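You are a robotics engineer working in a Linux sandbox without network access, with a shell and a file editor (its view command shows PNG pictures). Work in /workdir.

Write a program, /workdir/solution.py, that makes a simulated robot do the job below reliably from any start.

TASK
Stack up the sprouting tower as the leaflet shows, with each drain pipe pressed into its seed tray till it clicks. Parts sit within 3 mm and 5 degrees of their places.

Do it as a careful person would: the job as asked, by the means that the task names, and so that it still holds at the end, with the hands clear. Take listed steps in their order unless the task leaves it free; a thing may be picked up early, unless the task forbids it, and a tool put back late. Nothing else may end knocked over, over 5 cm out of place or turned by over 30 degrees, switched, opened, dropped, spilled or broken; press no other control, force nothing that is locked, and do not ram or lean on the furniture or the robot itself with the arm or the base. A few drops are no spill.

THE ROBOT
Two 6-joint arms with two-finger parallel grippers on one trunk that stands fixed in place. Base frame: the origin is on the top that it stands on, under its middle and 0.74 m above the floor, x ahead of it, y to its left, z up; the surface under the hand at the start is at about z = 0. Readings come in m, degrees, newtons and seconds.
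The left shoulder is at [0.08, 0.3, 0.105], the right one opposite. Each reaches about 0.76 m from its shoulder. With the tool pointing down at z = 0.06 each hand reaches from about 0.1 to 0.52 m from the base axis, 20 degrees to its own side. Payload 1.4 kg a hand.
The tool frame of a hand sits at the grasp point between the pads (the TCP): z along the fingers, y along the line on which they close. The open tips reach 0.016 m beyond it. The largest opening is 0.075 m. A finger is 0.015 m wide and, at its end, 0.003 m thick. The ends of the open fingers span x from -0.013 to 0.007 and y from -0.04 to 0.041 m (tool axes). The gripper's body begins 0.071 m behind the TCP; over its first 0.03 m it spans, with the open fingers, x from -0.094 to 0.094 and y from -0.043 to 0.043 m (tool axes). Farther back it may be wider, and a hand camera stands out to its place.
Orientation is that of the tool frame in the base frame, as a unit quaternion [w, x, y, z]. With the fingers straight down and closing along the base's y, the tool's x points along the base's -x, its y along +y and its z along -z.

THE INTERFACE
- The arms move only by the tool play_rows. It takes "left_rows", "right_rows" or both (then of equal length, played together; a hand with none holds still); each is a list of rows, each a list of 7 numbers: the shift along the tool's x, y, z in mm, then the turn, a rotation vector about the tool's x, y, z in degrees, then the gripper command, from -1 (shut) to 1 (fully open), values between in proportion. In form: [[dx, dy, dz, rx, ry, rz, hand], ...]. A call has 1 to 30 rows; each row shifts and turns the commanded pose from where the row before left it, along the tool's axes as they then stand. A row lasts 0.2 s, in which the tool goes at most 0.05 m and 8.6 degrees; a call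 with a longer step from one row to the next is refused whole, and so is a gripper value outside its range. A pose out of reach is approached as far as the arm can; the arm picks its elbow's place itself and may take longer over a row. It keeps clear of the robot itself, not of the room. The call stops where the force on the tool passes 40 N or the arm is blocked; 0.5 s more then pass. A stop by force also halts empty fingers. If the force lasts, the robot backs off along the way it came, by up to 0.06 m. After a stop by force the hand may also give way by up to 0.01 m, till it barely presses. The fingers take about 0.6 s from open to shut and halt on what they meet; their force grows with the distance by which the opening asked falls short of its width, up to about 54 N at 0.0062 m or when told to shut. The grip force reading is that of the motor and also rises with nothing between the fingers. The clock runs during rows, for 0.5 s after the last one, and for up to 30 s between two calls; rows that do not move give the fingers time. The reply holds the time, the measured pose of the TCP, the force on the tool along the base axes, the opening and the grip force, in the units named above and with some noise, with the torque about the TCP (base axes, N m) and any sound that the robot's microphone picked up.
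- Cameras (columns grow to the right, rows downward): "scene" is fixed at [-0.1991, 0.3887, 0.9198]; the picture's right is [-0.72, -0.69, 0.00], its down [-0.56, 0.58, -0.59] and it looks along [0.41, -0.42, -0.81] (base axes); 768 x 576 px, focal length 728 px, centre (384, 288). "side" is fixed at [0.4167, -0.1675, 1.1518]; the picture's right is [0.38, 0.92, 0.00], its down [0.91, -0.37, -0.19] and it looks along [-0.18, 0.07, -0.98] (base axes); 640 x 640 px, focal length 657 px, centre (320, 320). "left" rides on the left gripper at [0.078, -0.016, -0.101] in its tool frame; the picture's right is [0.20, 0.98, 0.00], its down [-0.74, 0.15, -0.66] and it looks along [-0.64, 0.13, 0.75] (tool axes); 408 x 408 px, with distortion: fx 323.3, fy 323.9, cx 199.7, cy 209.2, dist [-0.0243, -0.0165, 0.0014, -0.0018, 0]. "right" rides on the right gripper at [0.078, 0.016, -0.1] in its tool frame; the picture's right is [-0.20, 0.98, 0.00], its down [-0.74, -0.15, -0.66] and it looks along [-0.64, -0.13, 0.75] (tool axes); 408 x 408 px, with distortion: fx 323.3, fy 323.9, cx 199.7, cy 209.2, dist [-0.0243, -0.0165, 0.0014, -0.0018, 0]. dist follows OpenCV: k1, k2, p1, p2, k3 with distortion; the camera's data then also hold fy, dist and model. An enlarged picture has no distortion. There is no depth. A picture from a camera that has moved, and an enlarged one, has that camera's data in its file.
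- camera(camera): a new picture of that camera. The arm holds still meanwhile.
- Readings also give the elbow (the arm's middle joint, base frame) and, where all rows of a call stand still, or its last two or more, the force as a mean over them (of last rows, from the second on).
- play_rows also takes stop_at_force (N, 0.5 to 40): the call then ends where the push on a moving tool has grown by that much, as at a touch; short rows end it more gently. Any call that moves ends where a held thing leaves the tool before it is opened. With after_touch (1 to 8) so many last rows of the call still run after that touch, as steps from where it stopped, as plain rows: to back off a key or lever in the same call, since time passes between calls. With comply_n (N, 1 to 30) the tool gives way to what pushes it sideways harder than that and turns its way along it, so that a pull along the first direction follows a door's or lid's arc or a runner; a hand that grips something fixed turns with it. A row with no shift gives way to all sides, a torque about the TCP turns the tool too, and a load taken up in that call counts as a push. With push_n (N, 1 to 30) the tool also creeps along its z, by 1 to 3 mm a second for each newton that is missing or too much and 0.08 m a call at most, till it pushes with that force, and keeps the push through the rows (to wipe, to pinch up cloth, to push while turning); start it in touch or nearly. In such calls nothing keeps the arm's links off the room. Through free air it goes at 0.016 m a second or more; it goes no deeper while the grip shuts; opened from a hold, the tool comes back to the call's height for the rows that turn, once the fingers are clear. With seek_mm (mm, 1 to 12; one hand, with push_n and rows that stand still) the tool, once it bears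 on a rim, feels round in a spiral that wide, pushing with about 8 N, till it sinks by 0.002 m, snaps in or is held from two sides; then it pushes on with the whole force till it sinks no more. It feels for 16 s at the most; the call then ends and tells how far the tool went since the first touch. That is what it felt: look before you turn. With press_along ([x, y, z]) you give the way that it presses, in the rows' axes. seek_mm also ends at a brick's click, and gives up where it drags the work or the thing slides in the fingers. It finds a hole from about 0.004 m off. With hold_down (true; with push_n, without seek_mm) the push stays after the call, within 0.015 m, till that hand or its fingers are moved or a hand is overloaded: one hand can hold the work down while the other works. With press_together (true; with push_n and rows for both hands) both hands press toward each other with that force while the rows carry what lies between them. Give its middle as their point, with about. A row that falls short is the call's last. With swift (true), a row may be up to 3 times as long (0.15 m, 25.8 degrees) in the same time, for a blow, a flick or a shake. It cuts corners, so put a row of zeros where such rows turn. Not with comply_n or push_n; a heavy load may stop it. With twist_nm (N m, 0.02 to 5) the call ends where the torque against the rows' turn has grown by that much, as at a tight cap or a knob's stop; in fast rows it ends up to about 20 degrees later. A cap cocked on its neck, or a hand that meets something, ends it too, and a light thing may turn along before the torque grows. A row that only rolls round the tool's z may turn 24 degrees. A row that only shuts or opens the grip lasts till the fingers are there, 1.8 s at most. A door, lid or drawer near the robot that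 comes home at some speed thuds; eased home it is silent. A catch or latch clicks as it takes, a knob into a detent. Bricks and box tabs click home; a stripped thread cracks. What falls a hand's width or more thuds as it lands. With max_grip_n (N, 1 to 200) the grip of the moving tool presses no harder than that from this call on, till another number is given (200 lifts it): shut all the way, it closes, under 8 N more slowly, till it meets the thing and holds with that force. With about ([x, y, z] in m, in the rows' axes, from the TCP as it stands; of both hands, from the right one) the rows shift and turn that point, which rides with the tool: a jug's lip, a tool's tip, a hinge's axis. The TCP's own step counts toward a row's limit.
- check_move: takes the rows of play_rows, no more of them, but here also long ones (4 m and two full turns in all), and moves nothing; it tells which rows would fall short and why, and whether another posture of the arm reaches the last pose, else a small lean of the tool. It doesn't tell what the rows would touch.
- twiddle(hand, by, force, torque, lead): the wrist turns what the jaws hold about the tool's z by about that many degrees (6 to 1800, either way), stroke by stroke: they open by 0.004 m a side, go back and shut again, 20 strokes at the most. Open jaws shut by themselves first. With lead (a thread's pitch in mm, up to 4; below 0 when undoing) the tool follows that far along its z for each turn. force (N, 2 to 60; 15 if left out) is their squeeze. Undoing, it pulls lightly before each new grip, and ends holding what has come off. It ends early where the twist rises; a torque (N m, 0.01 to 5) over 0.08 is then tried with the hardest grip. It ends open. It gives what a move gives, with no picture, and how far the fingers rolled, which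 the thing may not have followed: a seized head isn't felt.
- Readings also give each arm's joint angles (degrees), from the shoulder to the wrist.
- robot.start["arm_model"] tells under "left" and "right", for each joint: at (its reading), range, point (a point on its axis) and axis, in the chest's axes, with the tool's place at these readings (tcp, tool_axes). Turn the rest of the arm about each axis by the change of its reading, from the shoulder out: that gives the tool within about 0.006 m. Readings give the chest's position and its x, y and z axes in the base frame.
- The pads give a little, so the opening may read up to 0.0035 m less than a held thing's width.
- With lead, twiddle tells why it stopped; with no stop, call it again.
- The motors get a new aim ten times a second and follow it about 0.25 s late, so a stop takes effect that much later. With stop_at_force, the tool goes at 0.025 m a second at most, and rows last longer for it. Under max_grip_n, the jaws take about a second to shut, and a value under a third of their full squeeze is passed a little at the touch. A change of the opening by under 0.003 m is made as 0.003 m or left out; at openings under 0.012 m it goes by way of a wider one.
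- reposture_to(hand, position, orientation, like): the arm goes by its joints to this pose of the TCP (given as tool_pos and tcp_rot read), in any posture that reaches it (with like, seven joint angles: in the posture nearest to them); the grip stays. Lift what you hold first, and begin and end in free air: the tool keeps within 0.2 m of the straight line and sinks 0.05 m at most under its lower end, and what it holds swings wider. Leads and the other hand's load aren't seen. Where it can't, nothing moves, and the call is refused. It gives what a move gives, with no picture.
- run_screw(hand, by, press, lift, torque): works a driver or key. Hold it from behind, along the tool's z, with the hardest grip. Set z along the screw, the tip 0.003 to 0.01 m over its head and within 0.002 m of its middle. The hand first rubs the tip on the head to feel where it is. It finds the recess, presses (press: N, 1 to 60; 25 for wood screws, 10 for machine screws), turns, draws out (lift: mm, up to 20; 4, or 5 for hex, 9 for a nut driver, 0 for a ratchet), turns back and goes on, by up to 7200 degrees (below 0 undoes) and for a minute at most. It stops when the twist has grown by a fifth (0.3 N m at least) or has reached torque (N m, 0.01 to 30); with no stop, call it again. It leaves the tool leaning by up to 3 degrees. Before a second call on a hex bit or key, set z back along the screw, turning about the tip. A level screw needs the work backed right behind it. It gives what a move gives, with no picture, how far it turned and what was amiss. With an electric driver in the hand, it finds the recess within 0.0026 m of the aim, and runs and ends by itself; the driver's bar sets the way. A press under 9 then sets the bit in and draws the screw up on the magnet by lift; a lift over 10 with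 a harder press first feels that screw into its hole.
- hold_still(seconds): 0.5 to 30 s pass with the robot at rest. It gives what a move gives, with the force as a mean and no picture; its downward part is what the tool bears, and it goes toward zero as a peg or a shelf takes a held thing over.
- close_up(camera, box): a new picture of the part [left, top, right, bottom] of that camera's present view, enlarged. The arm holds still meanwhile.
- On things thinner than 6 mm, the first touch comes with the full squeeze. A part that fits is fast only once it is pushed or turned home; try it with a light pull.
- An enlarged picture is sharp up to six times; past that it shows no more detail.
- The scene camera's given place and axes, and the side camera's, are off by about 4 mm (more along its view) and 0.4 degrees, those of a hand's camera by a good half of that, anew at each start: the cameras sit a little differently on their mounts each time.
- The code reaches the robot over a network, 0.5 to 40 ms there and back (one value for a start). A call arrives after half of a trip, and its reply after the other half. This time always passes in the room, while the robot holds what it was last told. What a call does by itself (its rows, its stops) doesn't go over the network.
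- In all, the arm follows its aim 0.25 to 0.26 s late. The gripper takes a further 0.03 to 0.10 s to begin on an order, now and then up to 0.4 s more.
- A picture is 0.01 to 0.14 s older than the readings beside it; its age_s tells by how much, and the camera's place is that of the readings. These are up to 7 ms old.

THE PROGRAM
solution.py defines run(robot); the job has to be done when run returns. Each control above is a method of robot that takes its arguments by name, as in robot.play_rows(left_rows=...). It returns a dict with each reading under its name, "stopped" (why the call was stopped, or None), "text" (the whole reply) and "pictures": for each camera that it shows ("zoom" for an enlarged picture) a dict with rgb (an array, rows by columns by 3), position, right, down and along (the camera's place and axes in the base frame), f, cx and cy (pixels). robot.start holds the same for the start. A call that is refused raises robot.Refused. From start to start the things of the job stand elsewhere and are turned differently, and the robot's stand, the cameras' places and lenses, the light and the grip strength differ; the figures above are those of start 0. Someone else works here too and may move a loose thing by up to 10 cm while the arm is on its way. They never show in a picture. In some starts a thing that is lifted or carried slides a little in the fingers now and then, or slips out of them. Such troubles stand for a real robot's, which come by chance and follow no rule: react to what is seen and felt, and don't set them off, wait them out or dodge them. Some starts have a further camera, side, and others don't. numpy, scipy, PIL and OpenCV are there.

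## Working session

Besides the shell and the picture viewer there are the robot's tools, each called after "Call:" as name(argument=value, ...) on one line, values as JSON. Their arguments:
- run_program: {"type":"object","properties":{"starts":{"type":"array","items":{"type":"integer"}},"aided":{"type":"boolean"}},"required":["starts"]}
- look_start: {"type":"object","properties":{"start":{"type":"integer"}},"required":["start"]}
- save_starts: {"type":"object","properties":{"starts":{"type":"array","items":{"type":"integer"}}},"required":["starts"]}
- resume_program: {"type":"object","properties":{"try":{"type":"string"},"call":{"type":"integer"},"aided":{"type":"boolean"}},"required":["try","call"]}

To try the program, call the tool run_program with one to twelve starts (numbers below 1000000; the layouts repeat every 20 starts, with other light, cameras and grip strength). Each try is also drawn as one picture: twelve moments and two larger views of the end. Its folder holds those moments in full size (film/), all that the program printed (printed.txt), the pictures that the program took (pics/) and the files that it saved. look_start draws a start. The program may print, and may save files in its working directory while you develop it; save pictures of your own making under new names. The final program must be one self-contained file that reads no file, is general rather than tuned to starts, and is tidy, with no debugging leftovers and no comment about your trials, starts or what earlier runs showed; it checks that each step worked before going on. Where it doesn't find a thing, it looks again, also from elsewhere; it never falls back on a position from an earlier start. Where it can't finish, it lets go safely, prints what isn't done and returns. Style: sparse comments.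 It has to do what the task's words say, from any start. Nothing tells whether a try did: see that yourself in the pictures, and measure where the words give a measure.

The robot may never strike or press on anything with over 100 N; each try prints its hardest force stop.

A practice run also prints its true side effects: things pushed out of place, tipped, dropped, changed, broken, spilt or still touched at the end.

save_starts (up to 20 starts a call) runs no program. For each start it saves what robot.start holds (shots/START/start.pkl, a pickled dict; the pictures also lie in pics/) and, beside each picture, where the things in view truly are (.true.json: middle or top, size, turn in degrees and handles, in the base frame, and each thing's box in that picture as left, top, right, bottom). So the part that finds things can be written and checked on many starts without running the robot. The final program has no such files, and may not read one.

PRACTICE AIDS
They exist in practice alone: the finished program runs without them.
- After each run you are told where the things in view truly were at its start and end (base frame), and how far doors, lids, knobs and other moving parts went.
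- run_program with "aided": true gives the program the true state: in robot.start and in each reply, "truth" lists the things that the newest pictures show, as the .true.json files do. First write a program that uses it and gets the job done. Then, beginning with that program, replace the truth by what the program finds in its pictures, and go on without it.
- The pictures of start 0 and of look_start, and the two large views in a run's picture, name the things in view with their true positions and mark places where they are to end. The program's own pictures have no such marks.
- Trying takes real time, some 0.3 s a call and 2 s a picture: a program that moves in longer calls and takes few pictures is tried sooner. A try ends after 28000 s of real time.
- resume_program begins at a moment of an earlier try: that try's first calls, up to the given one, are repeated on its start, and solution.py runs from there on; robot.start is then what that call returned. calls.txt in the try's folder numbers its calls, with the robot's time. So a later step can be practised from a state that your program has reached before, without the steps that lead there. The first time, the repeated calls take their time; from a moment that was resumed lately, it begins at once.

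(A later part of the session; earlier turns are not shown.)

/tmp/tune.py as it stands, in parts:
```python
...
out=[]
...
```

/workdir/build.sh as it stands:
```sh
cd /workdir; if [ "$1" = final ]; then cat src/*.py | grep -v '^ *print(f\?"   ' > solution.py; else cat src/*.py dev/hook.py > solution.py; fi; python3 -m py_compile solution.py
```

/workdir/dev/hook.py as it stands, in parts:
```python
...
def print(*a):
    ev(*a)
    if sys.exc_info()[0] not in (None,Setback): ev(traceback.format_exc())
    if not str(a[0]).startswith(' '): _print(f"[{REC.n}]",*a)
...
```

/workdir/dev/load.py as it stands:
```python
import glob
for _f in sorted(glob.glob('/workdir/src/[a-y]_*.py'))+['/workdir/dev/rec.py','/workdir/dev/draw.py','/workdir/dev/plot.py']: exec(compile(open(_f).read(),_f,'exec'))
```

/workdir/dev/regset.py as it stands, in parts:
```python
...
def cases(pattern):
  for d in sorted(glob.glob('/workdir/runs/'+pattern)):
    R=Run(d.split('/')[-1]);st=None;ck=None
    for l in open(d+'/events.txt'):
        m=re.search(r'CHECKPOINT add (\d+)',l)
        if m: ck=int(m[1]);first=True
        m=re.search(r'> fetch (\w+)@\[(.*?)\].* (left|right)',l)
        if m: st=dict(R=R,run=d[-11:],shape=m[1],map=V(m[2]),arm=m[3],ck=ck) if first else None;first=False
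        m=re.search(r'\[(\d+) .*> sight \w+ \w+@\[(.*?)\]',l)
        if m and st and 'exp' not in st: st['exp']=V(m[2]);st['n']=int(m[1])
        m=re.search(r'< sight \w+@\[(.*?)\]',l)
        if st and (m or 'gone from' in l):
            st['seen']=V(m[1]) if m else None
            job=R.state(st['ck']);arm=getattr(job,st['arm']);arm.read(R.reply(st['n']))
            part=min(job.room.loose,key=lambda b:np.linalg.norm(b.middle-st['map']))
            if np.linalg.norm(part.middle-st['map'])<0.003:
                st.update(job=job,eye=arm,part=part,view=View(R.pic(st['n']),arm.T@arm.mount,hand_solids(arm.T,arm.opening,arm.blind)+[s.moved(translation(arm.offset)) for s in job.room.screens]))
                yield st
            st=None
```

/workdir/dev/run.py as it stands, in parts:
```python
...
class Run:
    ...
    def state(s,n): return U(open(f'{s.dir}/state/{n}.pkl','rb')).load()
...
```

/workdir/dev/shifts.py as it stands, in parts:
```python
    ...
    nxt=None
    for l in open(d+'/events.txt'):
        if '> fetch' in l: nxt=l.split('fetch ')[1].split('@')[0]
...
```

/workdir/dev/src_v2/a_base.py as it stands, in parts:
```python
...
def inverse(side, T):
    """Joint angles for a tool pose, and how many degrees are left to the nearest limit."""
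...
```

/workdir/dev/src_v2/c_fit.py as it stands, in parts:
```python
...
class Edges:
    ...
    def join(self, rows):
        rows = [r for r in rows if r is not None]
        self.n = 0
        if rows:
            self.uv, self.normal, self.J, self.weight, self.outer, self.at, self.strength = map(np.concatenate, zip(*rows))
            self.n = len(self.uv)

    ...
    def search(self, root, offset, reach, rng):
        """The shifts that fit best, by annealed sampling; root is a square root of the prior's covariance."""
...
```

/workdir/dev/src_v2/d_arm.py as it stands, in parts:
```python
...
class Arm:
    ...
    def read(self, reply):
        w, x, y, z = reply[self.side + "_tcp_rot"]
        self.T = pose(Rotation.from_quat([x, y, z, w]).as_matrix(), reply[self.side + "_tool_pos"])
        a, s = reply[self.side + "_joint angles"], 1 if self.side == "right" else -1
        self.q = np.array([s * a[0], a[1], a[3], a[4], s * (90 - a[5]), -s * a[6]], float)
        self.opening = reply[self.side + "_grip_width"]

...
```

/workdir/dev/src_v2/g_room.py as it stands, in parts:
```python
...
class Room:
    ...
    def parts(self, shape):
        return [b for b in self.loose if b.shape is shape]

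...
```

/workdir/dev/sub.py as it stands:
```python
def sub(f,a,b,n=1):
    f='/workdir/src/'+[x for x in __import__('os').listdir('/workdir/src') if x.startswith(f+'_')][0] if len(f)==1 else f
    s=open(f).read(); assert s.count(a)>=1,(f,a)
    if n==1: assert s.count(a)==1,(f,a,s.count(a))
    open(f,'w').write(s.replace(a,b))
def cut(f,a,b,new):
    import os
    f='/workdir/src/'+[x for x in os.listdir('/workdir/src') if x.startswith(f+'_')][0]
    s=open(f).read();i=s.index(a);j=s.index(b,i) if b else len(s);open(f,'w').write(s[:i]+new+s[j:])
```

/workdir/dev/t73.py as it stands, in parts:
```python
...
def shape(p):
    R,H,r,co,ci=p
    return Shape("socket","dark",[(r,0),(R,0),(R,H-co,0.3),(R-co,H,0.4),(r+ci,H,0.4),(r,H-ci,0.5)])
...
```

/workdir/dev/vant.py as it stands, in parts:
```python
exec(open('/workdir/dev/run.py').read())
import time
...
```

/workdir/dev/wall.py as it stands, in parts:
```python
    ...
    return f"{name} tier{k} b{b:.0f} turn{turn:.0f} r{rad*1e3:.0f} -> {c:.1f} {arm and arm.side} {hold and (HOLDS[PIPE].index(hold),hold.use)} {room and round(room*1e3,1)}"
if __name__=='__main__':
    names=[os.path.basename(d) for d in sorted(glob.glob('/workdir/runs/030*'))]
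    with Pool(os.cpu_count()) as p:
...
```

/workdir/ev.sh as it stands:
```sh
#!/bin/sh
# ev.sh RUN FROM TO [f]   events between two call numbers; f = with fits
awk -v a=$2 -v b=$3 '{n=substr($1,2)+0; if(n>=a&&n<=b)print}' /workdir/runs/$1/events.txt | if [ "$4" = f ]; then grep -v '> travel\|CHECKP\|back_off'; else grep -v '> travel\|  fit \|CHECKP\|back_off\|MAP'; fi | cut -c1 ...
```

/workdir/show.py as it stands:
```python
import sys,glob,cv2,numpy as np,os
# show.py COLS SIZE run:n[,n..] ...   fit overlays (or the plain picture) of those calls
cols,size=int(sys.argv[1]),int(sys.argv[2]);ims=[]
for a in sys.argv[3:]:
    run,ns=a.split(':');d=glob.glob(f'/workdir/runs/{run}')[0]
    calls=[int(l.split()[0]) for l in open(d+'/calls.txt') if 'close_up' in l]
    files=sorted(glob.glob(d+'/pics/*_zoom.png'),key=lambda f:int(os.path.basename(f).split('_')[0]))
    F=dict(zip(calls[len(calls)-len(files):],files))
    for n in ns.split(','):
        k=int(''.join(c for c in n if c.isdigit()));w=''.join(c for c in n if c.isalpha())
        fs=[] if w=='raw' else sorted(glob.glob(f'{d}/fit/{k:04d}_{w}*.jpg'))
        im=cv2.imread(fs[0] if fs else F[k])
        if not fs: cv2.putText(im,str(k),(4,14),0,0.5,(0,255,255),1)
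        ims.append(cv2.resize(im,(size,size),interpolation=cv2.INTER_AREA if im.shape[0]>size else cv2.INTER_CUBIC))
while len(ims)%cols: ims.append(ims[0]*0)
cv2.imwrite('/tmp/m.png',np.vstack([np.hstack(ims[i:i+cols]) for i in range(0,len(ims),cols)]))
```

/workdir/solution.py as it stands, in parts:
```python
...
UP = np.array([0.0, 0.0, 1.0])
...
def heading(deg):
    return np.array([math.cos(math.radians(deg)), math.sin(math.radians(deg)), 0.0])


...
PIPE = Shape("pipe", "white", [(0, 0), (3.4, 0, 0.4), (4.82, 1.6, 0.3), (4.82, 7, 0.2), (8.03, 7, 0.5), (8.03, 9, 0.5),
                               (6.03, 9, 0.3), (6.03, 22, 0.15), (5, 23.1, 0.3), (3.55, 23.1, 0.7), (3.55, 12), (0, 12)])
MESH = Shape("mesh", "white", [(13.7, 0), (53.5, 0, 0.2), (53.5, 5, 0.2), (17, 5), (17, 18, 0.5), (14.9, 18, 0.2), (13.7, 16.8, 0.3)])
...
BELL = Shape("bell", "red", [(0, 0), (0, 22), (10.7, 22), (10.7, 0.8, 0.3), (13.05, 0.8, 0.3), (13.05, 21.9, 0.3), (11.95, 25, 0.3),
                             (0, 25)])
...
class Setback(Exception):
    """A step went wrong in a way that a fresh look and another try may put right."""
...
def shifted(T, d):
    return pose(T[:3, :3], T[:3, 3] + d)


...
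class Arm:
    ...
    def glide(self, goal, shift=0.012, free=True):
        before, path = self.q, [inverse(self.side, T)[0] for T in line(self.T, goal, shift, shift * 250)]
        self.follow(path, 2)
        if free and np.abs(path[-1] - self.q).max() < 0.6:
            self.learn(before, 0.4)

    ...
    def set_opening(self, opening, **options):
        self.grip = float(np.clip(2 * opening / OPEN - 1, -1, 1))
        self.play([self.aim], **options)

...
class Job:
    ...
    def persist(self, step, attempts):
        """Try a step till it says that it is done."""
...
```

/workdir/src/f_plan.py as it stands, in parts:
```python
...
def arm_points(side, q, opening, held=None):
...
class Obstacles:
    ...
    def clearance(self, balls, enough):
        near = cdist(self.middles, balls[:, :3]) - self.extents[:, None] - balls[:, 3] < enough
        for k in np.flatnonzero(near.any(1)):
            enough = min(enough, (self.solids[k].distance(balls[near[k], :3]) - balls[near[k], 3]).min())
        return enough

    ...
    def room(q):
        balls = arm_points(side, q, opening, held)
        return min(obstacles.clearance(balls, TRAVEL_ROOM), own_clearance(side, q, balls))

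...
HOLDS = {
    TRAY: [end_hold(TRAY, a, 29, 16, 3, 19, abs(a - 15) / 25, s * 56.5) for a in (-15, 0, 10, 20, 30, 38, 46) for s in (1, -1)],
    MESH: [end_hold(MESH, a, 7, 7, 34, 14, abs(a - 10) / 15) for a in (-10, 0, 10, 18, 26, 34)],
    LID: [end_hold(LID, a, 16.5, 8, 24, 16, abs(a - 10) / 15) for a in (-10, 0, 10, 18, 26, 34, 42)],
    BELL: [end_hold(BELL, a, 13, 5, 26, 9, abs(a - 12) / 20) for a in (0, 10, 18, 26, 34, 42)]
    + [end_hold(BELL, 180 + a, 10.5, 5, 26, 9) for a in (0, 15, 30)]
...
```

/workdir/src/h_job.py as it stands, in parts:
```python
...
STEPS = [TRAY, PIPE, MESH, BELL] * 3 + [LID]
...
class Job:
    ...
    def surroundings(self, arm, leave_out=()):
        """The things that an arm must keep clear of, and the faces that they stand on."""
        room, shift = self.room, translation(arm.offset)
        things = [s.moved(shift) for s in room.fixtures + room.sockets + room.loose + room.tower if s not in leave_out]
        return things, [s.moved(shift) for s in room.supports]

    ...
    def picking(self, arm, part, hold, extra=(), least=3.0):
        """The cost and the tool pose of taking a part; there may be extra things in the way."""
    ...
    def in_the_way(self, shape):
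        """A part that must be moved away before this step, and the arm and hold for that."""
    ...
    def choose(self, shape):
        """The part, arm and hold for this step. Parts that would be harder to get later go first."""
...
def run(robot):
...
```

```bash
cd /workdir && python3 - <<'E'
import sys;sys.path.insert(0,'/workdir/dev')
from sub import sub
sub('h','''self.rng.uniform([0, 0, 0.17, 0], [360, 55, 0.33, 360], (2500, 4))''','''self.rng.uniform([0, 12, 0.17, 0], [360, 55, 0.33, 360], (2500, 4))''')
sub('h','''cost = (tilt / 20) ** 2 + (distance''','''cost = (tilt / 15 - 1) ** 2 + (distance''')
sub('h','''+ 12 * sight @ self.looked_along''','''+ 20 * sight @ self.looked_along''')
E
cat > dev/berth.py <<'E'
exec(open('/workdir/dev/run.py').read())
import time
from multiprocessing import Pool
_bp=best_pose
def case(name):
    global best_pose
    r=Run(name);out=[]
    ns=[int(m[1]) for l in open(r.dir+'/events.txt') if (m:=re.search(r'CHECKPOINT add (\d+)',l))]
    for n in ns:
        res=[]
        for new in (0,1):
            best_pose=_bp if new else (lambda *a,berth=0,**k:_bp(*a,**k))
            job=r.state(n);job.tried=[];shape=STEPS[len(job.room.tower)-1]
            if not job.room.parts(shape): break
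            job.examine=lambda p:None
            try: part,arm,hold=job.in_the_way(shape) or job.choose(shape)
            except Setback: res.append(('none',));continue
            c,T=job.picking(arm,part,hold);q,m=inverse(arm.side,T);balls=arm_points(arm.side,q,hold.opening)
            O=Obstacles(job.surroundings(arm,[part])[0])
            res.append((part.shape.name,arm.side,HOLDS[part.shape].index(hold),hold.use,round(O.clearance(balls[balls[:,3]>0.002],0.03)*1e3),round(O.clearance(balls,0.03)*1e3),round(m)))
        if len(res)==2 and (res[0]!=res[1] or len(res[0])>1 and res[0][4]<10): out.append(f"{name[-8:]} {n} {res[0]} -> {res[1]}")
    return out
if __name__=='__main__':
    names=[os.path.basename(d) for d in sorted(glob.glob('/workdir/runs/030*'))]
    with Pool(2) as p:
        for l in p.map(case,names): print('\n'.join(l))
E
time python3 dev/berth.py
```

```text
start136 100 ('pipe', 'right', 3, 'place', 16, 4, 27) -> ('pipe', 'right', 3, 'place', 22, 5, 21)
start136 255 ('bell', 'right', 1, 'place', 7, 7, 37) -> ('bell', 'right', 1, 'place', 17, 14, 36)
start136 310 ('tray', 'right', 7, 'place', 14, 14, 28) -> ('tray', 'right', 6, 'place', 27, 27, 29)
start150 303 ('bell', 'right', 2, 'place', 16, 14, 49) -> ('bell', 'right', 1, 'place', 22, 11, 38)
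start150 359 ('tray', 'right', 7, 'place', 16, 16, 30) -> ('tray', 'right', 6, 'place', 30, 30, 31)
start161 39 ('pipe', 'left', 325, 'shift', 12, 8, 58) -> ('pipe', 'left', 325, 'shift', 21, 8, 52)
start161 160 ('pipe', 'right', 3, 'place', 17, 7, 32) -> ('pipe', 'right', 3, 'place', 22, 6, 30)
start161 290 ('bell', 'right', 1, 'place', 12, 12, 37) -> ('bell', 'right', 1, 'place', 19, 19, 37)
start163 132 ('pipe', 'left', 19, 'pass', 8, 8, 45) -> ('pipe', 'right', 3, 'place', 30, 4, 25)
start163 581 ('bell', 'right', 2, 'place', 17, 8, 42) -> ('bell', 'right', 1, 'place', 25, 7, 31)
start163 880 ('bell', 'right', 2, 'place', 18, 18, 41) -> ('bell', 'right', 2, 'place', 30, 30, 40)
start164 120 ('pipe', 'right', 3, 'place', 17, 4, 31) -> ('pipe', 'right', 3, 'place', 20, 4, 32)
start165 48 ('pipe', 'right', 143, 'shift', 11, 5, 39) -> ('pipe', 'right', 153, 'shift', 21, 4, 61)
start165 137 ('pipe', 'left', 17, 'pass', 12, 12, 46) -> ('pipe', 'left', 17, 'pass', 18, 18, 40)
start166 94 ('pipe', 'right', 3, 'place', 19, 4, 26) -> ('pipe', 'right', 3, 'place', 26, 4, 24)
start166 206 ('bell', 'right', 2, 'place', 18, 13, 48) -> ('bell', 'right', 1, 'place', 26, 11, 37)
start166 617 ('pipe', 'right', 20, 'pass', 10, 9, 36) -> ('pipe', 'right', 20, 'pass', 21, 8, 32)
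start174 116 ('pipe', 'left', 18, 'pass', 3, 3, 36) -> ('pipe', 'right', 6, 'place', 30, 23, 24)
start174 786 ('pipe', 'left', 20, 'pass', 18, 13, 49) -> ('pipe', 'left', 21, 'pass', 28, 12, 52)
start175 138 ('pipe', 'left', 17, 'pass', 6, 6, 32) -> ('pipe', 'left', 19, 'pass', 20, 20, 55)
start175 375 ('tray', 'right', 9, 'place', 15, 15, 43) -> ('tray', 'right', 9, 'place', 30, 30, 40)
start182 338 ('bell', 'right', 2, 'place', 12, 12, 48) -> ('bell', 'right', 1, 'place', 25, 17, 37)
start182 391 ('tray', 'right', 7, 'place', 14, 14, 33) -> ('tray', 'right', 7, 'place', 22, 22, 29)
_start68 682 ('tray', 'right', 12, 'place', 18, 16, 15) -> ('tray', 'right', 13, 'place', 30, 30, 15)
_start94 822 ('pipe', 'left', 20, 'pass', 19, 13, 49) -> ('pipe', 'left', 21, 'pass', 30, 12, 52)
real	1m9.628s
user	2m7.289s
sys	0m0.768s
```

```bash
cd /workdir && sh build.sh && cat >> solution.py <<'E'

del STEPS[4:]
_hover=Job.hover; DROPPED=[]
def hover(job,arm,T,way,least,most):
    _hover(job,arm,T,way,least,most)
    if sys._getframe(1).f_code.co_name!='place' or DROPPED: return
    rng=np.random.default_rng(int(abs(REC.start['pictures']['scene']['position'][0])*1e5))
    which=[PIPE,PIPE,BELL,PIPE,MESH,BELL][rng.integers(6)]
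    if arm.held.shape is not which: return
    DROPPED.append(1); d=heading(rng.uniform(0,360))*(0.003 if which is MESH else 0.028)
    print('TEST drop',which.name,d)
    arm.glide(shifted(T,d+UP*{PIPE:0.02,BELL:0.018,MESH:0.04}[which]),0.008)
    arm.set_opening(arm.hold.opening); arm.hold=arm.held=None; arm.exit=UP*0.06
    raise Setback('test drop')
Job.hover=hover
_add=Job.add
Job.persist.__defaults__=None
_persist=Job.persist
Job.persist=lambda s,step,n:_persist(s,step,min(n,6))
E
python3 -m py_compile solution.py
```

```text
(no output)
```

Call:
run_program(starts=[12,35,43,56,67,78], aided=true)

```text
start 12: the program ran to its end; ended at 1006 s after 1108 calls; force stops 0; side effects: none; picture: runs/033_start12/film.png
truly, at the start (base frame, m): sprouter basin middle [0.301, -0.141, 0.023], turned -82.0 degrees; seed tray middle [0.236, 0.216, 0.03], turned -38.0 degrees; seed mesh middle [0.402, -0.302, 0.017], turned 152.0 degrees; siphon bell middle [0.242, 0.084, 0.022], turned -95.0 degrees; seed tray middle [0.479, 0.179, 0.031], turned -166.0 degrees; seed mesh middle [0.461, -0.5, 0.017], turned -66.0 degrees; siphon bell middle [0.238, 0.04, 0.022], turned -95.0 degrees; seed tray middle [0.414, 0.023, 0.032], turned -95.0 degrees; seed mesh middle [0.258, -0.52, 0.016], turned -157.0 degrees; siphon bell middle [0.234, -0.004, 0.022], turned -95.0 degrees; sprouter lid middle [0.251, -0.371, 0.024], turned 98.0 degrees; drain pipe middle [0.28, 0.058, 0.015], turned -139.0 degrees; drain pipe middle [0.374, 0.131, 0.015], turned -15.0 degrees; drain pipe middle [0.293, -0.009, 0.022], turned -95.0 degrees; sprouting tower mesh board middle [0.365, -0.375, 0.004], turned -90.0 degrees; sprouting tower tray board middle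 [0.349, 0.102, 0.009], turned -95.0 degrees
truly, at the end (base frame, m): sprouter basin middle [0.302, -0.141, 0.023], turned -81.0 degrees; seed tray middle [0.301, -0.143, 0.062], turned -87.0 degrees; seed mesh middle [0.154, -0.193, 0.009], turned 160.0 degrees; siphon bell middle [0.242, 0.084, 0.022], turned -95.0 degrees; seed tray middle [0.479, 0.179, 0.031], turned -166.0 degrees; seed mesh middle [0.461, -0.5, 0.017], turned -66.0 degrees; siphon bell middle [0.238, 0.04, 0.022], turned -95.0 degrees; seed tray middle [0.414, 0.023, 0.032], turned -95.0 degrees; seed mesh middle [0.258, -0.52, 0.016], turned -157.0 degrees; siphon bell middle [0.234, -0.004, 0.022], turned -95.0 degrees; sprouter lid middle [0.251, -0.371, 0.024], turned 98.0 degrees; drain pipe middle [0.28, 0.058, 0.015], turned -139.0 degrees; drain pipe middle [0.301, -0.143, 0.059], turned 18.0 degrees; drain pipe middle [0.293, -0.185, 0.058], turned 34.0 degrees; pepper relish jar middle [0.097, 0.535, 0.022], turned -99.0 degrees; berry jam jar middle [0.179, 0.535, 0.022], turned -81.0 degrees
[147] TEST drop pipe [ 0.015 -0.024  0.   ]
[149] Setback: test drop
[451] Setback: the mesh did not go down to its seat
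[610] Setback: the mesh did not go down to its seat
[755] Setback: the mesh did not go down to its seat
[967] Setback: the mesh did not go down to its seat
[1100] Setback: the mesh did not go down to its seat
[1100] Not done: mesh, bell
cpu 72

start 35: the program ran to its end; ended at 1024 s after 1032 calls; force stops 0; side effects: none; picture: runs/033_start35/film.png
truly, at the start (base frame, m): sprouter basin middle [0.359, -0.114, 0.023], turned -86.0 degrees; seed tray middle [0.245, 0.228, 0.03], turned -174.0 degrees; seed mesh middle [0.437, -0.303, 0.017], turned -90.0 degrees; siphon bell middle [0.286, 0.135, 0.022], turned -173.0 degrees; seed tray middle [0.444, 0.254, 0.032], turned -105.0 degrees; seed mesh middle [0.509, -0.457, 0.016], turned 77.0 degrees; siphon bell middle [0.212, 0.041, 0.013], turned -90.0 degrees; seed tray middle [0.437, 0.043, 0.032], turned -90.0 degrees; seed mesh middle [0.234, -0.473, 0.017], turned 90.0 degrees; siphon bell middle [0.214, -0.001, 0.013], turned -90.0 degrees; sprouter lid middle [0.259, -0.276, 0.024], turned 60.0 degrees; drain pipe middle [0.345, 0.075, 0.015], turned -26.0 degrees; drain pipe middle [0.448, 0.124, 0.015], turned -51.0 degrees; drain pipe middle [0.397, 0.157, 0.015], turned 74.0 degrees; sprouting tower mesh board middle [0.365, -0.375, 0.004], turned -90.0 degrees; sprouting tower tray board middle [0.365, 0.115, 0.009], turned -90.0 degrees
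truly, at the end (base frame, m): sprouter basin middle [0.359, -0.114, 0.023], turned -86.0 degrees; seed tray middle [0.358, -0.115, 0.062], turned 138.0 degrees; seed mesh middle [0.437, -0.303, 0.017], turned -90.0 degrees; siphon bell middle [0.286, 0.135, 0.022], turned -173.0 degrees; seed tray middle [0.444, 0.254, 0.032], turned -105.0 degrees; seed mesh middle [0.509, -0.457, 0.016], turned 77.0 degrees; siphon bell middle [0.212, 0.041, 0.013], turned -90.0 degrees; seed tray middle [0.437, 0.043, 0.032], turned -90.0 degrees; seed mesh middle [0.148, -0.065, 0.009], turned -149.0 degrees; siphon bell middle [0.259, -0.048, 0.013], turned 32.0 degrees; sprouter lid middle [0.259, -0.276, 0.024], turned 60.0 degrees; drain pipe middle [0.358, -0.115, 0.059], turned 111.0 degrees; drain pipe middle [0.448, 0.124, 0.015], turned -51.0 degrees; drain pipe middle [0.338, -0.091, 0.062], turned -49.0 degrees; sprouting tower mesh board middle [0.365, -0.375, 0.004], turned -90.0 degrees
[198] TEST drop pipe [-0.021  0.019  0.   ]
[200] Setback: test drop
[485] Setback: the mesh did not go down to its seat
[620] Setback: the mesh did not go down to its seat
[739] Setback: the mesh did not go down to its seat
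[898] Setback: the mesh did not go down to its seat
[1024] Setback: the mesh did not go down to its seat
[1024] Not done: mesh, bell
cpu 80

start 43: the program ran to its end; ended at 693 s after 621 calls; force stops 0; side effects: none; picture: runs/033_start43/film.png
truly, at the start (base frame, m): sprouter basin middle [0.282, -0.119, 0.023], turned -101.0 degrees; seed tray middle [0.314, 0.204, 0.032], turned -178.0 degrees; seed mesh middle [0.437, -0.303, 0.017], turned -90.0 degrees; siphon bell middle [0.26, 0.087, 0.022], turned -90.0 degrees; seed tray middle [0.477, 0.237, 0.03], turned -8.0 degrees; seed mesh middle [0.454, -0.462, 0.017], turned 86.0 degrees; siphon bell middle [0.26, 0.043, 0.022], turned -90.0 degrees; seed tray middle [0.437, 0.043, 0.032], turned -90.0 degrees; seed mesh middle [0.261, -0.457, 0.017], turned 107.0 degrees; siphon bell middle [0.26, -0.001, 0.022], turned -90.0 degrees; sprouter lid middle [0.222, -0.303, 0.023], turned -163.0 degrees; drain pipe middle [0.32, 0.087, 0.022], turned -90.0 degrees; drain pipe middle [0.411, 0.139, 0.015], turned 32.0 degrees; drain pipe middle [0.355, -0.064, 0.008], turned 90.0 degrees; sprouting tower mesh board middle [0.365, -0.375, 0.004], turned -90.0 degrees; sprouting tower tray board middle [0.365, 0.115, 0.009], turned -90.0 degrees
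truly, at the end (base frame, m): sprouter basin middle [0.282, -0.119, 0.023], turned -101.0 degrees; seed tray middle [0.284, -0.119, 0.062], turned 175.0 degrees; seed mesh middle [0.437, -0.303, 0.017], turned -90.0 degrees; siphon bell middle [0.26, 0.087, 0.022], turned -90.0 degrees; seed tray middle [0.477, 0.237, 0.03], turned -8.0 degrees; seed mesh middle [0.454, -0.462, 0.017], turned 86.0 degrees; siphon bell middle [0.26, 0.043, 0.022], turned -90.0 degrees; seed tray middle [0.437, 0.043, 0.032], turned -90.0 degrees; seed mesh middle [0.139, -0.165, 0.009], turned -103.0 degrees; siphon bell middle [0.26, -0.001, 0.022], turned -90.0 degrees; sprouter lid middle [0.222, -0.303, 0.023], turned -163.0 degrees; drain pipe middle [0.305, -0.099, 0.062], turned -122.0 degrees; drain pipe middle [0.411, 0.139, 0.015], turned 32.0 degrees; drain pipe middle [0.284, -0.119, 0.059], turned 45.0 degrees; sprouting tower mesh board middle [0.365, -0.375, 0.004], turned -90.0 degrees
[172] TEST drop pipe [0.018 0.022 0.   ]
[174] Setback: test drop
[284] Setback: the tower is not where it was
[438] Setback: the mesh did not go down to its seat
[447] Setback: the tower is not where it was
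[606] Setback: the mesh did not go down to its seat
[613] Setback: the tower is not where it was
[613] Not done: mesh, bell
cpu 68

start 56: the program ran to its end; ended at 388 s after 347 calls; force stops 0; side effects: none; picture: runs/033_start56/film.png
truly, at the start (base frame, m): sprouter basin middle [0.321, -0.112, 0.023], turned 171.0 degrees; seed tray middle [0.266, 0.2, 0.032], turned 167.0 degrees; seed mesh middle [0.416, -0.297, 0.017], turned -95.0 degrees; siphon bell middle [0.26, 0.087, 0.022], turned -90.0 degrees; seed tray middle [0.442, 0.218, 0.032], turned -91.0 degrees; seed mesh middle [0.467, -0.478, 0.016], turned -83.0 degrees; siphon bell middle [0.236, 0.045, 0.022], turned 2.0 degrees; seed tray middle [0.437, 0.043, 0.032], turned -90.0 degrees; seed mesh middle [0.239, -0.479, 0.017], turned 2.0 degrees; siphon bell middle [0.28, -0.013, 0.022], turned -169.0 degrees; sprouter lid middle [0.272, -0.284, 0.024], turned -95.0 degrees; drain pipe middle [0.32, 0.087, 0.022], turned -90.0 degrees; drain pipe middle [0.32, 0.043, 0.022], turned -90.0 degrees; drain pipe middle [0.284, 0.035, 0.016], turned -127.0 degrees; sprouting tower mesh board middle [0.338, -0.362, 0.004], turned -95.0 degrees; sprouting tower tray board middle [0.365, 0.115, 0.009], turned -90.0 degrees
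truly, at the end (base frame, m): sprouter basin middle [0.321, -0.112, 0.023], turned 171.0 degrees; seed tray middle [0.32, -0.113, 0.062], turned 143.0 degrees; seed mesh middle [0.416, -0.297, 0.017], turned -95.0 degrees; siphon bell middle [0.26, 0.087, 0.022], turned -90.0 degrees; seed tray middle [0.442, 0.218, 0.032], turned -91.0 degrees; seed mesh middle [0.467, -0.478, 0.016], turned -83.0 degrees; siphon bell middle [0.236, 0.045, 0.022], turned 2.0 degrees; seed tray middle [0.437, 0.043, 0.032], turned -90.0 degrees; seed mesh middle [0.32, -0.112, 0.059], turned 82.0 degrees; siphon bell middle [0.32, -0.113, 0.064], turned 141.0 degrees; sprouter lid middle [0.272, -0.284, 0.024], turned -95.0 degrees; drain pipe middle [0.32, 0.087, 0.022], turned -90.0 degrees; drain pipe middle [0.32, -0.113, 0.059], turned 120.0 degrees; drain pipe middle [0.283, 0.036, 0.016], turned 180.0 degrees; sprouting tower mesh board middle [0.338, -0.362, 0.004], turned -95.0 degrees
[133] TEST drop pipe [ 0.028 -0.003  0.   ]
[135] Setback: test drop
cpu 45

start 67: the program ran to its end; ended at 479 s after 412 calls; force stops 0; side effects: none; picture: runs/033_start67/film.png
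truly, at the start (base frame, m): sprouter basin middle [0.339, -0.11, 0.023], turned -88.0 degrees; seed tray middle [0.27, 0.186, 0.032], turned -107.0 degrees; seed mesh middle [0.423, -0.293, 0.017], turned -87.0 degrees; siphon bell middle [0.26, 0.087, 0.022], turned -90.0 degrees; seed tray middle [0.476, 0.223, 0.03], turned -64.0 degrees; seed mesh middle [0.428, -0.467, 0.017], turned -91.0 degrees; siphon bell middle [0.26, 0.043, 0.022], turned -90.0 degrees; seed tray middle [0.437, 0.043, 0.032], turned -90.0 degrees; seed mesh middle [0.238, -0.491, 0.017], turned -104.0 degrees; siphon bell middle [0.196, 0.065, 0.013], turned 82.0 degrees; sprouter lid middle [0.28, -0.3, 0.024], turned -87.0 degrees; drain pipe middle [0.32, 0.087, 0.022], turned -90.0 degrees; drain pipe middle [0.337, 0.032, 0.015], turned -62.0 degrees; drain pipe middle [0.32, -0.001, 0.022], turned -90.0 degrees; sprouting tower mesh board middle [0.355, -0.368, 0.004], turned -87.0 degrees; sprouting tower tray board middle [0.365, 0.115, 0.009], turned -90.0 degrees
truly, at the end (base frame, m): sprouter basin middle [0.339, -0.11, 0.023], turned -88.0 degrees; seed tray middle [0.339, -0.111, 0.062], turned -147.0 degrees; seed mesh middle [0.423, -0.293, 0.017], turned -87.0 degrees; siphon bell middle [0.339, -0.111, 0.064], turned -120.0 degrees; seed tray middle [0.476, 0.223, 0.03], turned -64.0 degrees; seed mesh middle [0.429, -0.467, 0.017], turned -91.0 degrees; siphon bell middle [0.308, -0.103, 0.069], turned -120.0 degrees; seed tray middle [0.437, 0.043, 0.032], turned -90.0 degrees; seed mesh middle [0.339, -0.111, 0.059], turned -15.0 degrees; siphon bell middle [0.196, 0.065, 0.013], turned 82.0 degrees; sprouter lid middle [0.28, -0.3, 0.024], turned -87.0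 degrees; drain pipe middle [0.32, 0.087, 0.022], turned -90.0 degrees; drain pipe middle [0.2, -0.001, 0.007], turned 168.0 degrees; drain pipe middle [0.339, -0.111, 0.059], turned -132.0 degrees; sprouting tower mesh board middle [0.355, -0.368, 0.004], turned -87.0 degrees
[317] TEST drop bell [-0.026  0.01   0.   ]
[319] Setback: test drop
[337] Setback: no way to get at a bell
cpu 70

start 78: the program ran to its end; ended at 335 s after 282 calls; force stops 0; side effects: none; picture: runs/033_start78/film.png
truly, at the start (base frame, m): sprouter basin middle [0.304, -0.073, 0.023], turned 132.0 degrees; seed tray middle [0.264, 0.302, 0.03], turned 147.0 degrees; seed mesh middle [0.437, -0.253, 0.017], turned -90.0 degrees; siphon bell middle [0.27, 0.188, 0.022], turned -142.0 degrees; seed tray middle [0.466, 0.31, 0.029], turned -146.0 degrees; seed mesh middle [0.449, -0.418, 0.017], turned -133.0 degrees; siphon bell middle [0.233, 0.099, 0.022], turned -90.0 degrees; seed tray middle [0.437, 0.093, 0.032], turned -90.0 degrees; seed mesh middle [0.256, -0.41, 0.017], turned 35.0 degrees; siphon bell middle [0.26, 0.049, 0.022], turned -90.0 degrees; sprouter lid middle [0.293, -0.253, 0.024], turned -90.0 degrees; drain pipe middle [0.326, 0.116, 0.016], turned -136.0 degrees; drain pipe middle [0.32, 0.093, 0.022], turned -90.0 degrees; drain pipe middle [0.32, 0.049, 0.022], turned -90.0 degrees; sprouting tower mesh board middle [0.365, -0.325, 0.004], turned -90.0 degrees; sprouting tower tray board middle [0.365, 0.165, 0.009], turned -90.0 degrees
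truly, at the end (base frame, m): sprouter basin middle [0.373, -0.075, 0.023], turned 131.0 degrees; seed tray middle [0.264, 0.302, 0.03], turned 147.0 degrees; seed mesh middle [0.374, -0.075, 0.059], turned -69.0 degrees; siphon bell middle [0.27, 0.188, 0.022], turned -142.0 degrees; seed tray middle [0.466, 0.31, 0.029], turned -146.0 degrees; seed mesh middle [0.449, -0.418, 0.017], turned -133.0 degrees; siphon bell middle [0.233, 0.099, 0.022], turned -90.0 degrees; seed tray middle [0.374, -0.074, 0.062], turned -90.0 degrees; seed mesh middle [0.256, -0.41, 0.017], turned 35.0 degrees; siphon bell middle [0.373, -0.074, 0.064], turned -120.0 degrees; sprouter lid middle [0.293, -0.253, 0.024], turned -90.0 degrees; drain pipe middle [0.197, 0.168, 0.007], turned 113.0 degrees; drain pipe middle [0.319, 0.093, 0.022], turned -90.0 degrees; drain pipe middle [0.374, -0.074, 0.059], turned -140.0 degrees; address label middle [0.3, 0.59, 0.075], turned -90.0 degrees; label feeder middle [0.326, 0.59, 0.038], turned -90.0 degrees
[213] TEST drop mesh [ 0.    -0.003  0.   ]
[215] Setback: test drop
cpu 53
```

```bash
cd /workdir; cp dev/final_v2.py solution.py; for a in "12 147 200" "35 198 240" "43 172 215" "56 133 170" "67 317 360"; do set -- $a; echo "== $1"; W=150 ./ev.sh 033_start$1 $2 $3 f | grep -v "SOUND\|TRUE.*tray@\|> survey\|> sight\|> vantage\|fit register" | head -26; done
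```

```text
== 12
[147 170s]     TRUE pipe(3,10,127/2)
[147 170s] TEST drop pipe [ 0.015 -0.024  0.   ]
[149 174s] Setback: test drop
[150 176s] > search_tower pipe
[159 198s] < vantage right cpu 2.0
[160 198s]      fit refind tray 0.75 n349 moved [ 0.3  0.2 -3.6] 2.7
[161 198s] < search_tower False cpu 4.6
[165 198s] > choose pipe
[165 198s] < choose (pipe@[0.383 0.127 0.016]/99,-76 left hold20) cpu 0.4
[165 198s] > fetch pipe@[0.383 0.127 0.016]/99,-76 left
[173 218s]      fit sight pipe 0.82 n210 d0.57 moved [ 2.   0.4 -3.5] 4.1
[173 218s]      fit sight pipe 0.82 n210 d0.57 moved [ 2.   0.4 -3.5] 4.1
[173 218s]      fit sight pipe 0.82 n210 d0.49 moved [ 0. -0. -0.] 0.0
[173 218s]      fit sight pipe 0.82 n210 d0.49 moved [ 0. -0. -0.] 0.0
[173 218s]      fit sight pipe 0.82 n210 d0.49 moved [ 0. -0. -0.] 0.0
[173 218s]      fit sight pipe 0.82 n210 d0.49 moved [ 0. -0. -0.] 0.0
[173 218s]      fit sight pipe 0.82 n210 d0.49 moved [ 0. -0. -0.] 0.0
[173 218s]      fit sight pipe 0.82 n210 d0.49 moved [ 0. -0. -0.] 0.0
[173 218s] < sight pipe@[0.376 0.141 0.012]/102,-79 cpu 1.0
[174 221s] > close_in left pipe@[0.376 0.141 0.012]/102,-79
[176 224s]      fit close_in pipe 0.73 n191 d0.38 moved [ 2.4 -2.1 -0.6] 0.4
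[183 229s]      fit close_in pipe 0.75 n178 d0.36 moved [ 0.9 -0.1  0.1] 0.2
[188 234s]      fit close_in pipe 0.78 n199 d0.29 moved [ 1.2  0.3 -0.5] 0.6
[189 235s]     TRUE pipe@[0.373 0.132 0.017]/99
[191 237s]      fit check_load pipe 0.72 n144 d0.47 moved [-0.  -0.8  2. ] 1.8
[191 237s] < fetch left cpu 1.9
== 35
[198 268s]     TRUE pipe(-3,4,124/2)
[198 268s] TEST drop pipe [-0.021  0.019  0.   ]
[200 271s] Setback: test drop
[201 274s] > search_tower pipe
[211 294s] < vantage right cpu 1.9
[212 294s]      fit refind tray 0.77 n344 moved [-0.7  0.3  1.3] 3.4
[212 294s] < search_tower False cpu 5.9
[214 294s] > choose pipe
[214 294s] < choose (pipe@[0.345 0.083 0.016]/99,-87 left hold22) cpu 0.8
[214 294s] > fetch pipe@[0.345 0.083 0.016]/99,-87 left
[221 313s]      fit sight pipe 0.74 n202 d0.60 moved [-2.1 14.   8. ] 2.4
[221 313s]      fit sight pipe 0.74 n202 d0.60 moved [-2.1 14.   8. ] 2.4
[221 313s]      fit sight pipe 0.75 n202 d0.51 moved [-0.   0.2  0.1] 0.0
[221 313s]      fit sight pipe 0.75 n202 d0.51 moved [-0.   0.2  0.1] 0.0
[221 313s]      fit sight pipe 0.75 n202 d0.51 moved [-0.   0.1  0.1] 0.0
[221 313s]      fit sight pipe 0.75 n202 d0.51 moved [-0.   0.2  0.1] 0.0
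[221 313s]      fit sight pipe 0.75 n202 d0.51 moved [-0.   0.2  0.1] 0.0
[221 313s]      fit sight pipe 0.75 n202 d0.51 moved [-0.   0.1  0.1] 0.0
[221 313s] < sight pipe@[0.35  0.064 0.024]/97,-86 cpu 1.0
[222 313s]      fit anchor socket 0.23 n266 d0.89 moved [ 7.  -1.4  0.7] 1.7
[222 313s]      fit anchor socket 0.57 n274 d0.53 moved [ 7.4 -0.1 -0.7] 2.3
[222 313s]      fit anchor socket 0.09 n273 d0.99 moved [ 2.5 -3.1  0.3] 0.8
[222 313s]      fit anchor socket 0.57 n274 d0.53 moved [ 0.4  6.7 -0.9] 2.3
[222 313s]      fit anchor socket 0.57 n274 d0.53 moved [ 0.4 -0.1 -0.7] 2.3
[222 313s]      fit anchor socket 0.56 n274 d0.53 moved [ 0.4 -6.8 -0.5] 2.4
[222 313s]      fit anchor socket 0.11 n266 d0.93 moved [-5.1 -5.1  0.6] 0.7
== 43
[172 212s]     TRUE pipe(-2,2,124/2)
[172 212s] TEST drop pipe [0.018 0.022 0.   ]
[174 216s] Setback: test drop
[175 218s] > search_tower pipe
[181 238s] < vantage right cpu 2.1
[182 238s]      fit refind tray 0.76 n334 moved [0.6 0.  2.2] 1.6
[183 238s] < search_tower False cpu 4.1
[185 238s] > choose pipe
[185 238s] < choose (pipe@[0.172 0.033 0.007]/99,142 left hold17) cpu 0.4
[185 238s] > fetch pipe@[0.172 0.033 0.007]/99,142 left
[192 258s]      fit sight pipe 0.68 n251 d0.46 moved [-2.4  3.   2.5] 2.4
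[192 258s]      fit sight pipe 0.68 n251 d0.46 moved [-2.4  3.   2.5] 2.4
[192 258s]      fit sight pipe 0.78 n253 d0.38 moved [-0.1  0.1  0.3] 0.2
[192 258s]      fit sight pipe 0.78 n253 d0.38 moved [-0.1  0.1  0.3] 0.2
[192 258s]      fit sight pipe 0.78 n253 d0.38 moved [-0.1  0.1  0.3] 0.2
[192 258s]      fit sight pipe 0.78 n253 d0.38 moved [-0.1  0.1  0.3] 0.2
[192 258s]      fit sight pipe 0.78 n253 d0.38 moved [-0.1  0.1  0.3] 0.2
[192 258s]      fit sight pipe 0.78 n253 d0.38 moved [-0.1  0.1  0.3] 0.2
[192 258s] < sight pipe@[0.163 0.033 0.01 ]/97,140 cpu 1.0
[193 261s] > close_in left pipe@[0.163 0.033 0.01 ]/97,140
[195 263s]      fit close_in pipe 0.77 n248 d0.27 moved [ 2.8 -0.7 -0.7] 0.3
[197 265s]      fit close_in pipe 0.77 n249 d0.25 moved [2.  0.5 0.3] 0.2
[203 270s]      fit close_in pipe 0.76 n245 d0.23 moved [ 0.9 -0.4 -0. ] 0.1
[204 271s]     TRUE pipe@[0.168 0.027 0.008]/99
[206 274s]      fit check_load pipe 0.80 n208 d0.31 moved [0.1 0.5 0.5] 0.9
[206 274s] < fetch left cpu 1.8
== 56
[133 181s]     TRUE pipe(0,0,122/1)
[133 181s] TEST drop pipe [ 0.028 -0.003  0.   ]
[135 184s] Setback: test drop
[136 187s] > search_tower pipe
[142 206s] < vantage right cpu 2.1
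[143 206s]      fit refind tray 0.69 n345 moved [0.6 0.3 1.5] 1.8
[144 206s] < search_tower False cpu 3.9
[146 206s] > choose pipe
[146 206s] < choose (pipe@[ 0.354 -0.118  0.062]/1,160 right hold3) cpu 0.4
[146 206s] > fetch pipe@[ 0.354 -0.118  0.062]/1,160 right
[150 216s]     TRUE jar@[0.097 0.615 0.022]/0
[152 216s]      fit sight pipe 0.35 n228 d0.89 moved [2.5 1.2 0.5] 1.1
[152 216s]      fit sight pipe 0.35 n228 d0.89 moved [2.5 1.2 0.5] 1.1
[152 216s]      fit sight pipe 0.71 n229 d0.49 moved [-0.  -0.1  0.2] 0.2
[152 216s]      fit sight pipe 0.71 n229 d0.49 moved [-0.  -0.1  0.2] 0.2
[152 216s]      fit sight pipe 0.71 n229 d0.49 moved [-0.  -0.1  0.2] 0.2
[152 216s]      fit sight pipe 0.71 n229 d0.49 moved [-0.  -0.1  0.2] 0.2
[152 216s]      fit sight pipe 0.71 n229 d0.49 moved [-0.  -0.1  0.2] 0.2
[152 216s]      fit sight pipe 0.71 n229 d0.49 moved [-0.  -0.1  0.2] 0.2
[152 216s] < sight pipe@[ 0.354 -0.111  0.063]/2,-160 cpu 0.9
[153 219s] > close_in right pipe@[ 0.354 -0.111  0.063]/2,-160
[155 221s]      fit close_in pipe 0.71 n236 d0.36 moved [-0.4  0.4  0.4] 0.0
[158 223s]      fit close_in pipe 0.70 n239 d0.33 moved [-0.7 -0.3 -0.9] 0.2
[162 227s]      fit close_in pipe 0.57 n236 d0.31 moved [-0.2  0.4  0.4] 0.4
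[165 231s]      fit check_load pipe 0.72 n124 d0.54 moved [ 0.4  0.2 -0.2] 0.5
[165 231s] < fetch right cpu 1.8
== 67
[317 341s]     TRUE bell(-4,-1,123/2)
[317 341s] TEST drop bell [-0.026  0.01   0.   ]
[319 344s] Setback: test drop
[320 347s] > search_tower bell
[327 367s] < vantage right cpu 1.8
[328 367s]      fit refind tray 0.70 n316 moved [-0.2 -0.1  2.9] 2.3
[329 367s] < search_tower False cpu 3.7
[331 367s] > choose bell
[331 367s] > examine bell@[ 0.312 -0.088  0.052]/1,-57
[336 396s] < vantage left cpu 2.2
[337 396s] Setback: no way to get at a bell
[337 396s] > search_tower bell
[344 419s] < vantage right cpu 1.9
[345 419s]      fit refind tray 0.75 n316 moved [ 0.  -0.7  1.3] 2.4
[346 419s] < search_tower False cpu 3.7
[353 419s] < survey None cpu 4.1
[353 419s] > choose bell
[353 419s] < choose (bell@[0.262 0.093 0.02 ]/0,161 right hold2) cpu 0.2
[353 419s] > fetch bell@[0.262 0.093 0.02 ]/0,161 right
[358 429s]      fit sight bell 0.72 n189 d0.37 moved [-4.1 -5.8  0.2] 1.1
[358 429s]      fit sight bell 0.72 n189 d0.37 moved [-4.1 -5.8  0.2] 1.1
[358 429s]      fit sight bell 0.76 n189 d0.34 moved [-0. -0.  0.] 0.0
[358 429s]      fit sight bell 0.76 n189 d0.34 moved [-0. -0.  0.] 0.0
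[358 429s]      fit sight bell 0.76 n189 d0.34 moved [-0. -0.  0.] 0.0
[358 429s]      fit sight bell 0.76 n189 d0.34 moved [-0. -0.  0.] 0.0
[358 429s]      fit sight bell 0.76 n189 d0.34 moved [-0. -0.  0.] 0.0
```

```bash
cd /workdir && python3 show.py 4 380 033_start12:160raw,161,161raw 033_start35:212raw 033_start43:182raw,183,183raw 033_start56:144 033_start67:328raw,329,345raw,346 ; sed -n '/^def identify/,/^def resting_axes/p;/^def colour_mask/,/^$/p;/^def open_mask/,/^$/p;/^def colour_share/,/^$/p;/^def share_seen/,/^$/p' src/e_find.py; grep -n "^def " src/e_find.py
```

```text
def colour_mask(view, colour):
    if colour == "dark":
        return colour_match(view.rgb, "white") * (1 - colour_mask(view, "white"))
    mask = colour_match(view.rgb, colour)
    if colour == "white":
        wood = wood_mask(view)
        blue = view.rgb[..., 2]
        level = np.median(blue[wood]) if wood.mean() > 0.03 else np.percentile(blue, 35)
        mask = mask * ramp(blue, 1.35 * level, 1.6 * level)
    return mask.astype(np.float32)

def open_mask(view, hiders, z=0.02):
    """Where the picture shows the level z with nothing in the way."""
    w, h = (view.size // 6).astype(int)
    uv = (np.dstack(np.meshgrid(np.arange(w), np.arange(h))).reshape(-1, 2) + 0.5) * view.size / [w, h]
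    points = view.on_level(uv, z)
    free = view.ray(uv)[:, 2] < -0.15
    for hider in hiders:
        if free.any():
            free[free] = hider.first_hit(view.eye, points[free]) > 1
    return cv2.resize(free.reshape(h, w).astype(np.float32), tuple(view.size.astype(int)))

def colour_share(view, body):
    inside = silhouette(view, body)
    return (colour_mask(view, body.shape.colour) * inside).sum() / max(inside.sum(), 1)

def identify(view, shape, point, others=(), depth_doubt=0.004):
    """The pose in which a shape that rests near this point fits the picture best."""
    guesses = [body_at(shape, point, axis, shape.middle[2]) for axis in resting_axes(shape)]
    ray = unit(point - view.eye)
    if shape not in LYING_TILT:
        fits = [fit(g, [view], np.diag([0.013, 0.013, depth_doubt]), 6, others) for g in guesses]
        return max((fit(f, [view], 0.002, 3, others) for f in fits), key=lambda f: f.support * (1 if f.axis[2] > 0 else 0.6))
    mask, free = colour_mask(view, shape.colour), open_mask(view, list(others) + view.hiders, point[2])
    scale = view.f / view.depth(point)
    shrink = min(1.0, 1500 / scale)
    pad = int(0.04 * scale * shrink)
    signed = cv2.copyMakeBorder(cv2.resize((2 * mask - 1) * free, None, fx=shrink, fy=shrink, interpolation=cv2.INTER_AREA),
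                                pad, pad, pad, pad, cv2.BORDER_CONSTANT)
    ranked, reach = [], int(0.008 * scale * shrink)
    for guess in guesses:
        outline = cv2.resize(silhouette(view, guess).astype(np.float32), None, fx=shrink, fy=shrink, interpolation=cv2.INTER_AREA)
        x, y, w, h = cv2.boundingRect((outline > 0).astype(np.uint8))
        if w:
            window = signed[y + pad - reach:y + pad + h + reach, x + pad - reach:x + pad + w + reach]
            _, overlap, _, at = cv2.minMaxLoc(cv2.matchTemplate(window, outline[y:y + h, x:x + w], cv2.TM_CCORR))
            moved = view.on_level(view.project(point) + (np.array(at) - reach) / shrink, point[2])
            ranked.append((overlap, guess.moved(pose(np.eye(3), moved - point))))
    ranked = [guess for _, guess in sorted(ranked, key=lambda r: -r[0])]
    chosen = []
    for guess in ranked:
        if len(chosen) < 5 and all(angle(guess.axis, c.axis) > 25 for c in chosen):
            chosen.append(guess)
    doubt = 0.0015 * np.eye(3) + depth_doubt * np.outer(ray, ray)
    fits = [fit(guess, [view], doubt, 9, others) for guess in chosen] + [fit(g, [view], 0.005, 3, others) for g in guesses[:2]]
    return max(fits, key=lambda f: f.score * min(1, f.seen / 80))


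def greenness(view, body):
    """Above zero for the trays' yellowish green, below zero for the lid's."""
    r, g, _ = view.rgb[(silhouette(view, body) > 0) & (colour_match(view.rgb, "green") > 0.9)].T
    return float(np.clip((np.median(r / g) - 0.6) / 0.1, -1, 1)) if len(g) else 0.0


def share_seen(view, body, others=()):
def share_seen(view, body, others=()):
    points = apply(body.T, body.shape.rings(10))
    points = apply(body.T, body.shape.rings(10))
    free = view.inside(view.project(points)) & (view.depth(points) > 0.03)
    free = view.inside(view.project(points)) & (view.depth(points) > 0.03)
    for hider in [*view.hiders, *others]:
    for hider in [*view.hiders, *others]:
        if free.any():
        if free.any():
            free[free] = hider.first_hit(view.eye, points[free]) > 1
            free[free] = hider.first_hit(view.eye, points[free]) > 1
    return free.mean()
    return free.mean()



def find_plate(view, corners, colour, free, low, high):
    """Where a flat four-cornered face of that colour stands: its pose on the table, and how well it fits."""
    mask = cv2.GaussianBlur(colour_mask(view, colour), (0, 0), 1.5)
    rest = wood_mask(view).astype(np.float32) if colour == "dark" else 1 - mask
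    rim = np.vstack([np.linspace(a, b, 24)[1:-1] for a, b in zip(corners, np.roll(corners, -1, 0))])
    inward = np.repeat([unit(d) for d in np.roll(corners, -2, 0) - np.roll(corners, -1, 0)], 22, 0)
    best = (low + high) / 2
    for span, step, turns, band in (((high - low) / 2, 0.008, (-10, -5, 0, 5, 10), 0.009), ((0.009, 0.009), 0.0015, range(-4, 5), 0.004)):
        x, y = np.meshgrid(*(c + np.arange(-s, s + 1e-6, step) for c, s in zip(best, span)))
        places, options = np.c_[x.ravel(), y.ravel(), 0 * x.ravel()], []
        for yaw in np.add(turns, best[2] if len(best) > 2 else 0):
            inner, outer = (view.project(places[:, None] + (rim + s * band * inward) @ rot(UP, yaw).T) for s in (1, -1))
            score = view.sample(inner, mask) * view.sample(outer, rest) * view.sample(inner, free) * view.inside(inner) * view.inside(outer)
            k = score.mean(1).argmax()
            options.append((score[k].mean(), *places[k, :2], yaw))
        quality, *best = max(options)
    return pose(rot(UP, best[2]), [best[0], best[1], 0]), quality


def table_end(view, free):
    """How far to the right the picture shows the table's wood."""
    y, x = np.meshgrid(np.arange(-0.45, -0.95, -0.005), np.arange(0.0, 0.62, 0.01), indexing="ij")
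    uv = view.project(np.dstack([x, y, 0 * x]))
    seen, rgb = (view.sample(uv, free) > 0.9) & view.inside(uv), view.sample(uv) + 1
    warmth = 1 - rgb[..., 2] / rgb[..., 0]
    usual = np.median((1 - view.rgb[..., 2] / (view.rgb[..., 0] + 1))[wood_mask(view)])
    wood = (seen & (warmth > max(0.8 * usual, 0.33))).sum(1)
    return y[(wood > 4) & (wood > 0.4 * seen.sum(1)), 0].min(initial=0)


def fingertip(view):
    """The end of the finger that rises from the foot of an enlarged picture, if it stands out clearly."""
    red = cv2.GaussianBlur(view.rgb[..., 0], (0, 0), 1.2)
    h, w = red.shape
    behind = np.percentile(red[:h // 3, w // 4:-w // 4], 3)
    labels = cv2.connectedComponents((red < 0.72 * behind).astype(np.uint8))[1]
    finger = labels == 1 + np.bincount(labels[-h // 8:, w // 4:-w // 4].ravel(), minlength=2)[1:].argmax()
    rows, mm = np.flatnonzero(finger.any(1)), view.f / 138
    if not len(rows) or not h / 4 < rows[0] < 0.7 * h:
        return None
    band = finger[rows[0] + int(mm):rows[0] + int(2 * mm)]
    if 3.7 < band.sum(1).mean() / mm < 4.8:
        return np.array([np.nonzero(band)[1].mean() + 0.5, rows[0]])
12:def wood_mask(view):
17:def colour_mask(view, colour):
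29:def open_mask(view, hiders, z=0.02):
41:def silhouette(view, body):
51:def colour_share(view, body):
56:def colour_spots(view, shape, free, known, z=None):
83:def nearest_patch(view, body, least=0.1):
97:def outline_match(view, body, shifts, free):
111:def resting_axes(shape):
116:def identify(view, shape, point, others=(), depth_doubt=0.004):
148:def greenness(view, body):
154:def share_seen(view, body, others=()):
163:def find_plate(view, corners, colour, free, low, high):
182:def table_end(view, free):
193:def fingertip(view):
```

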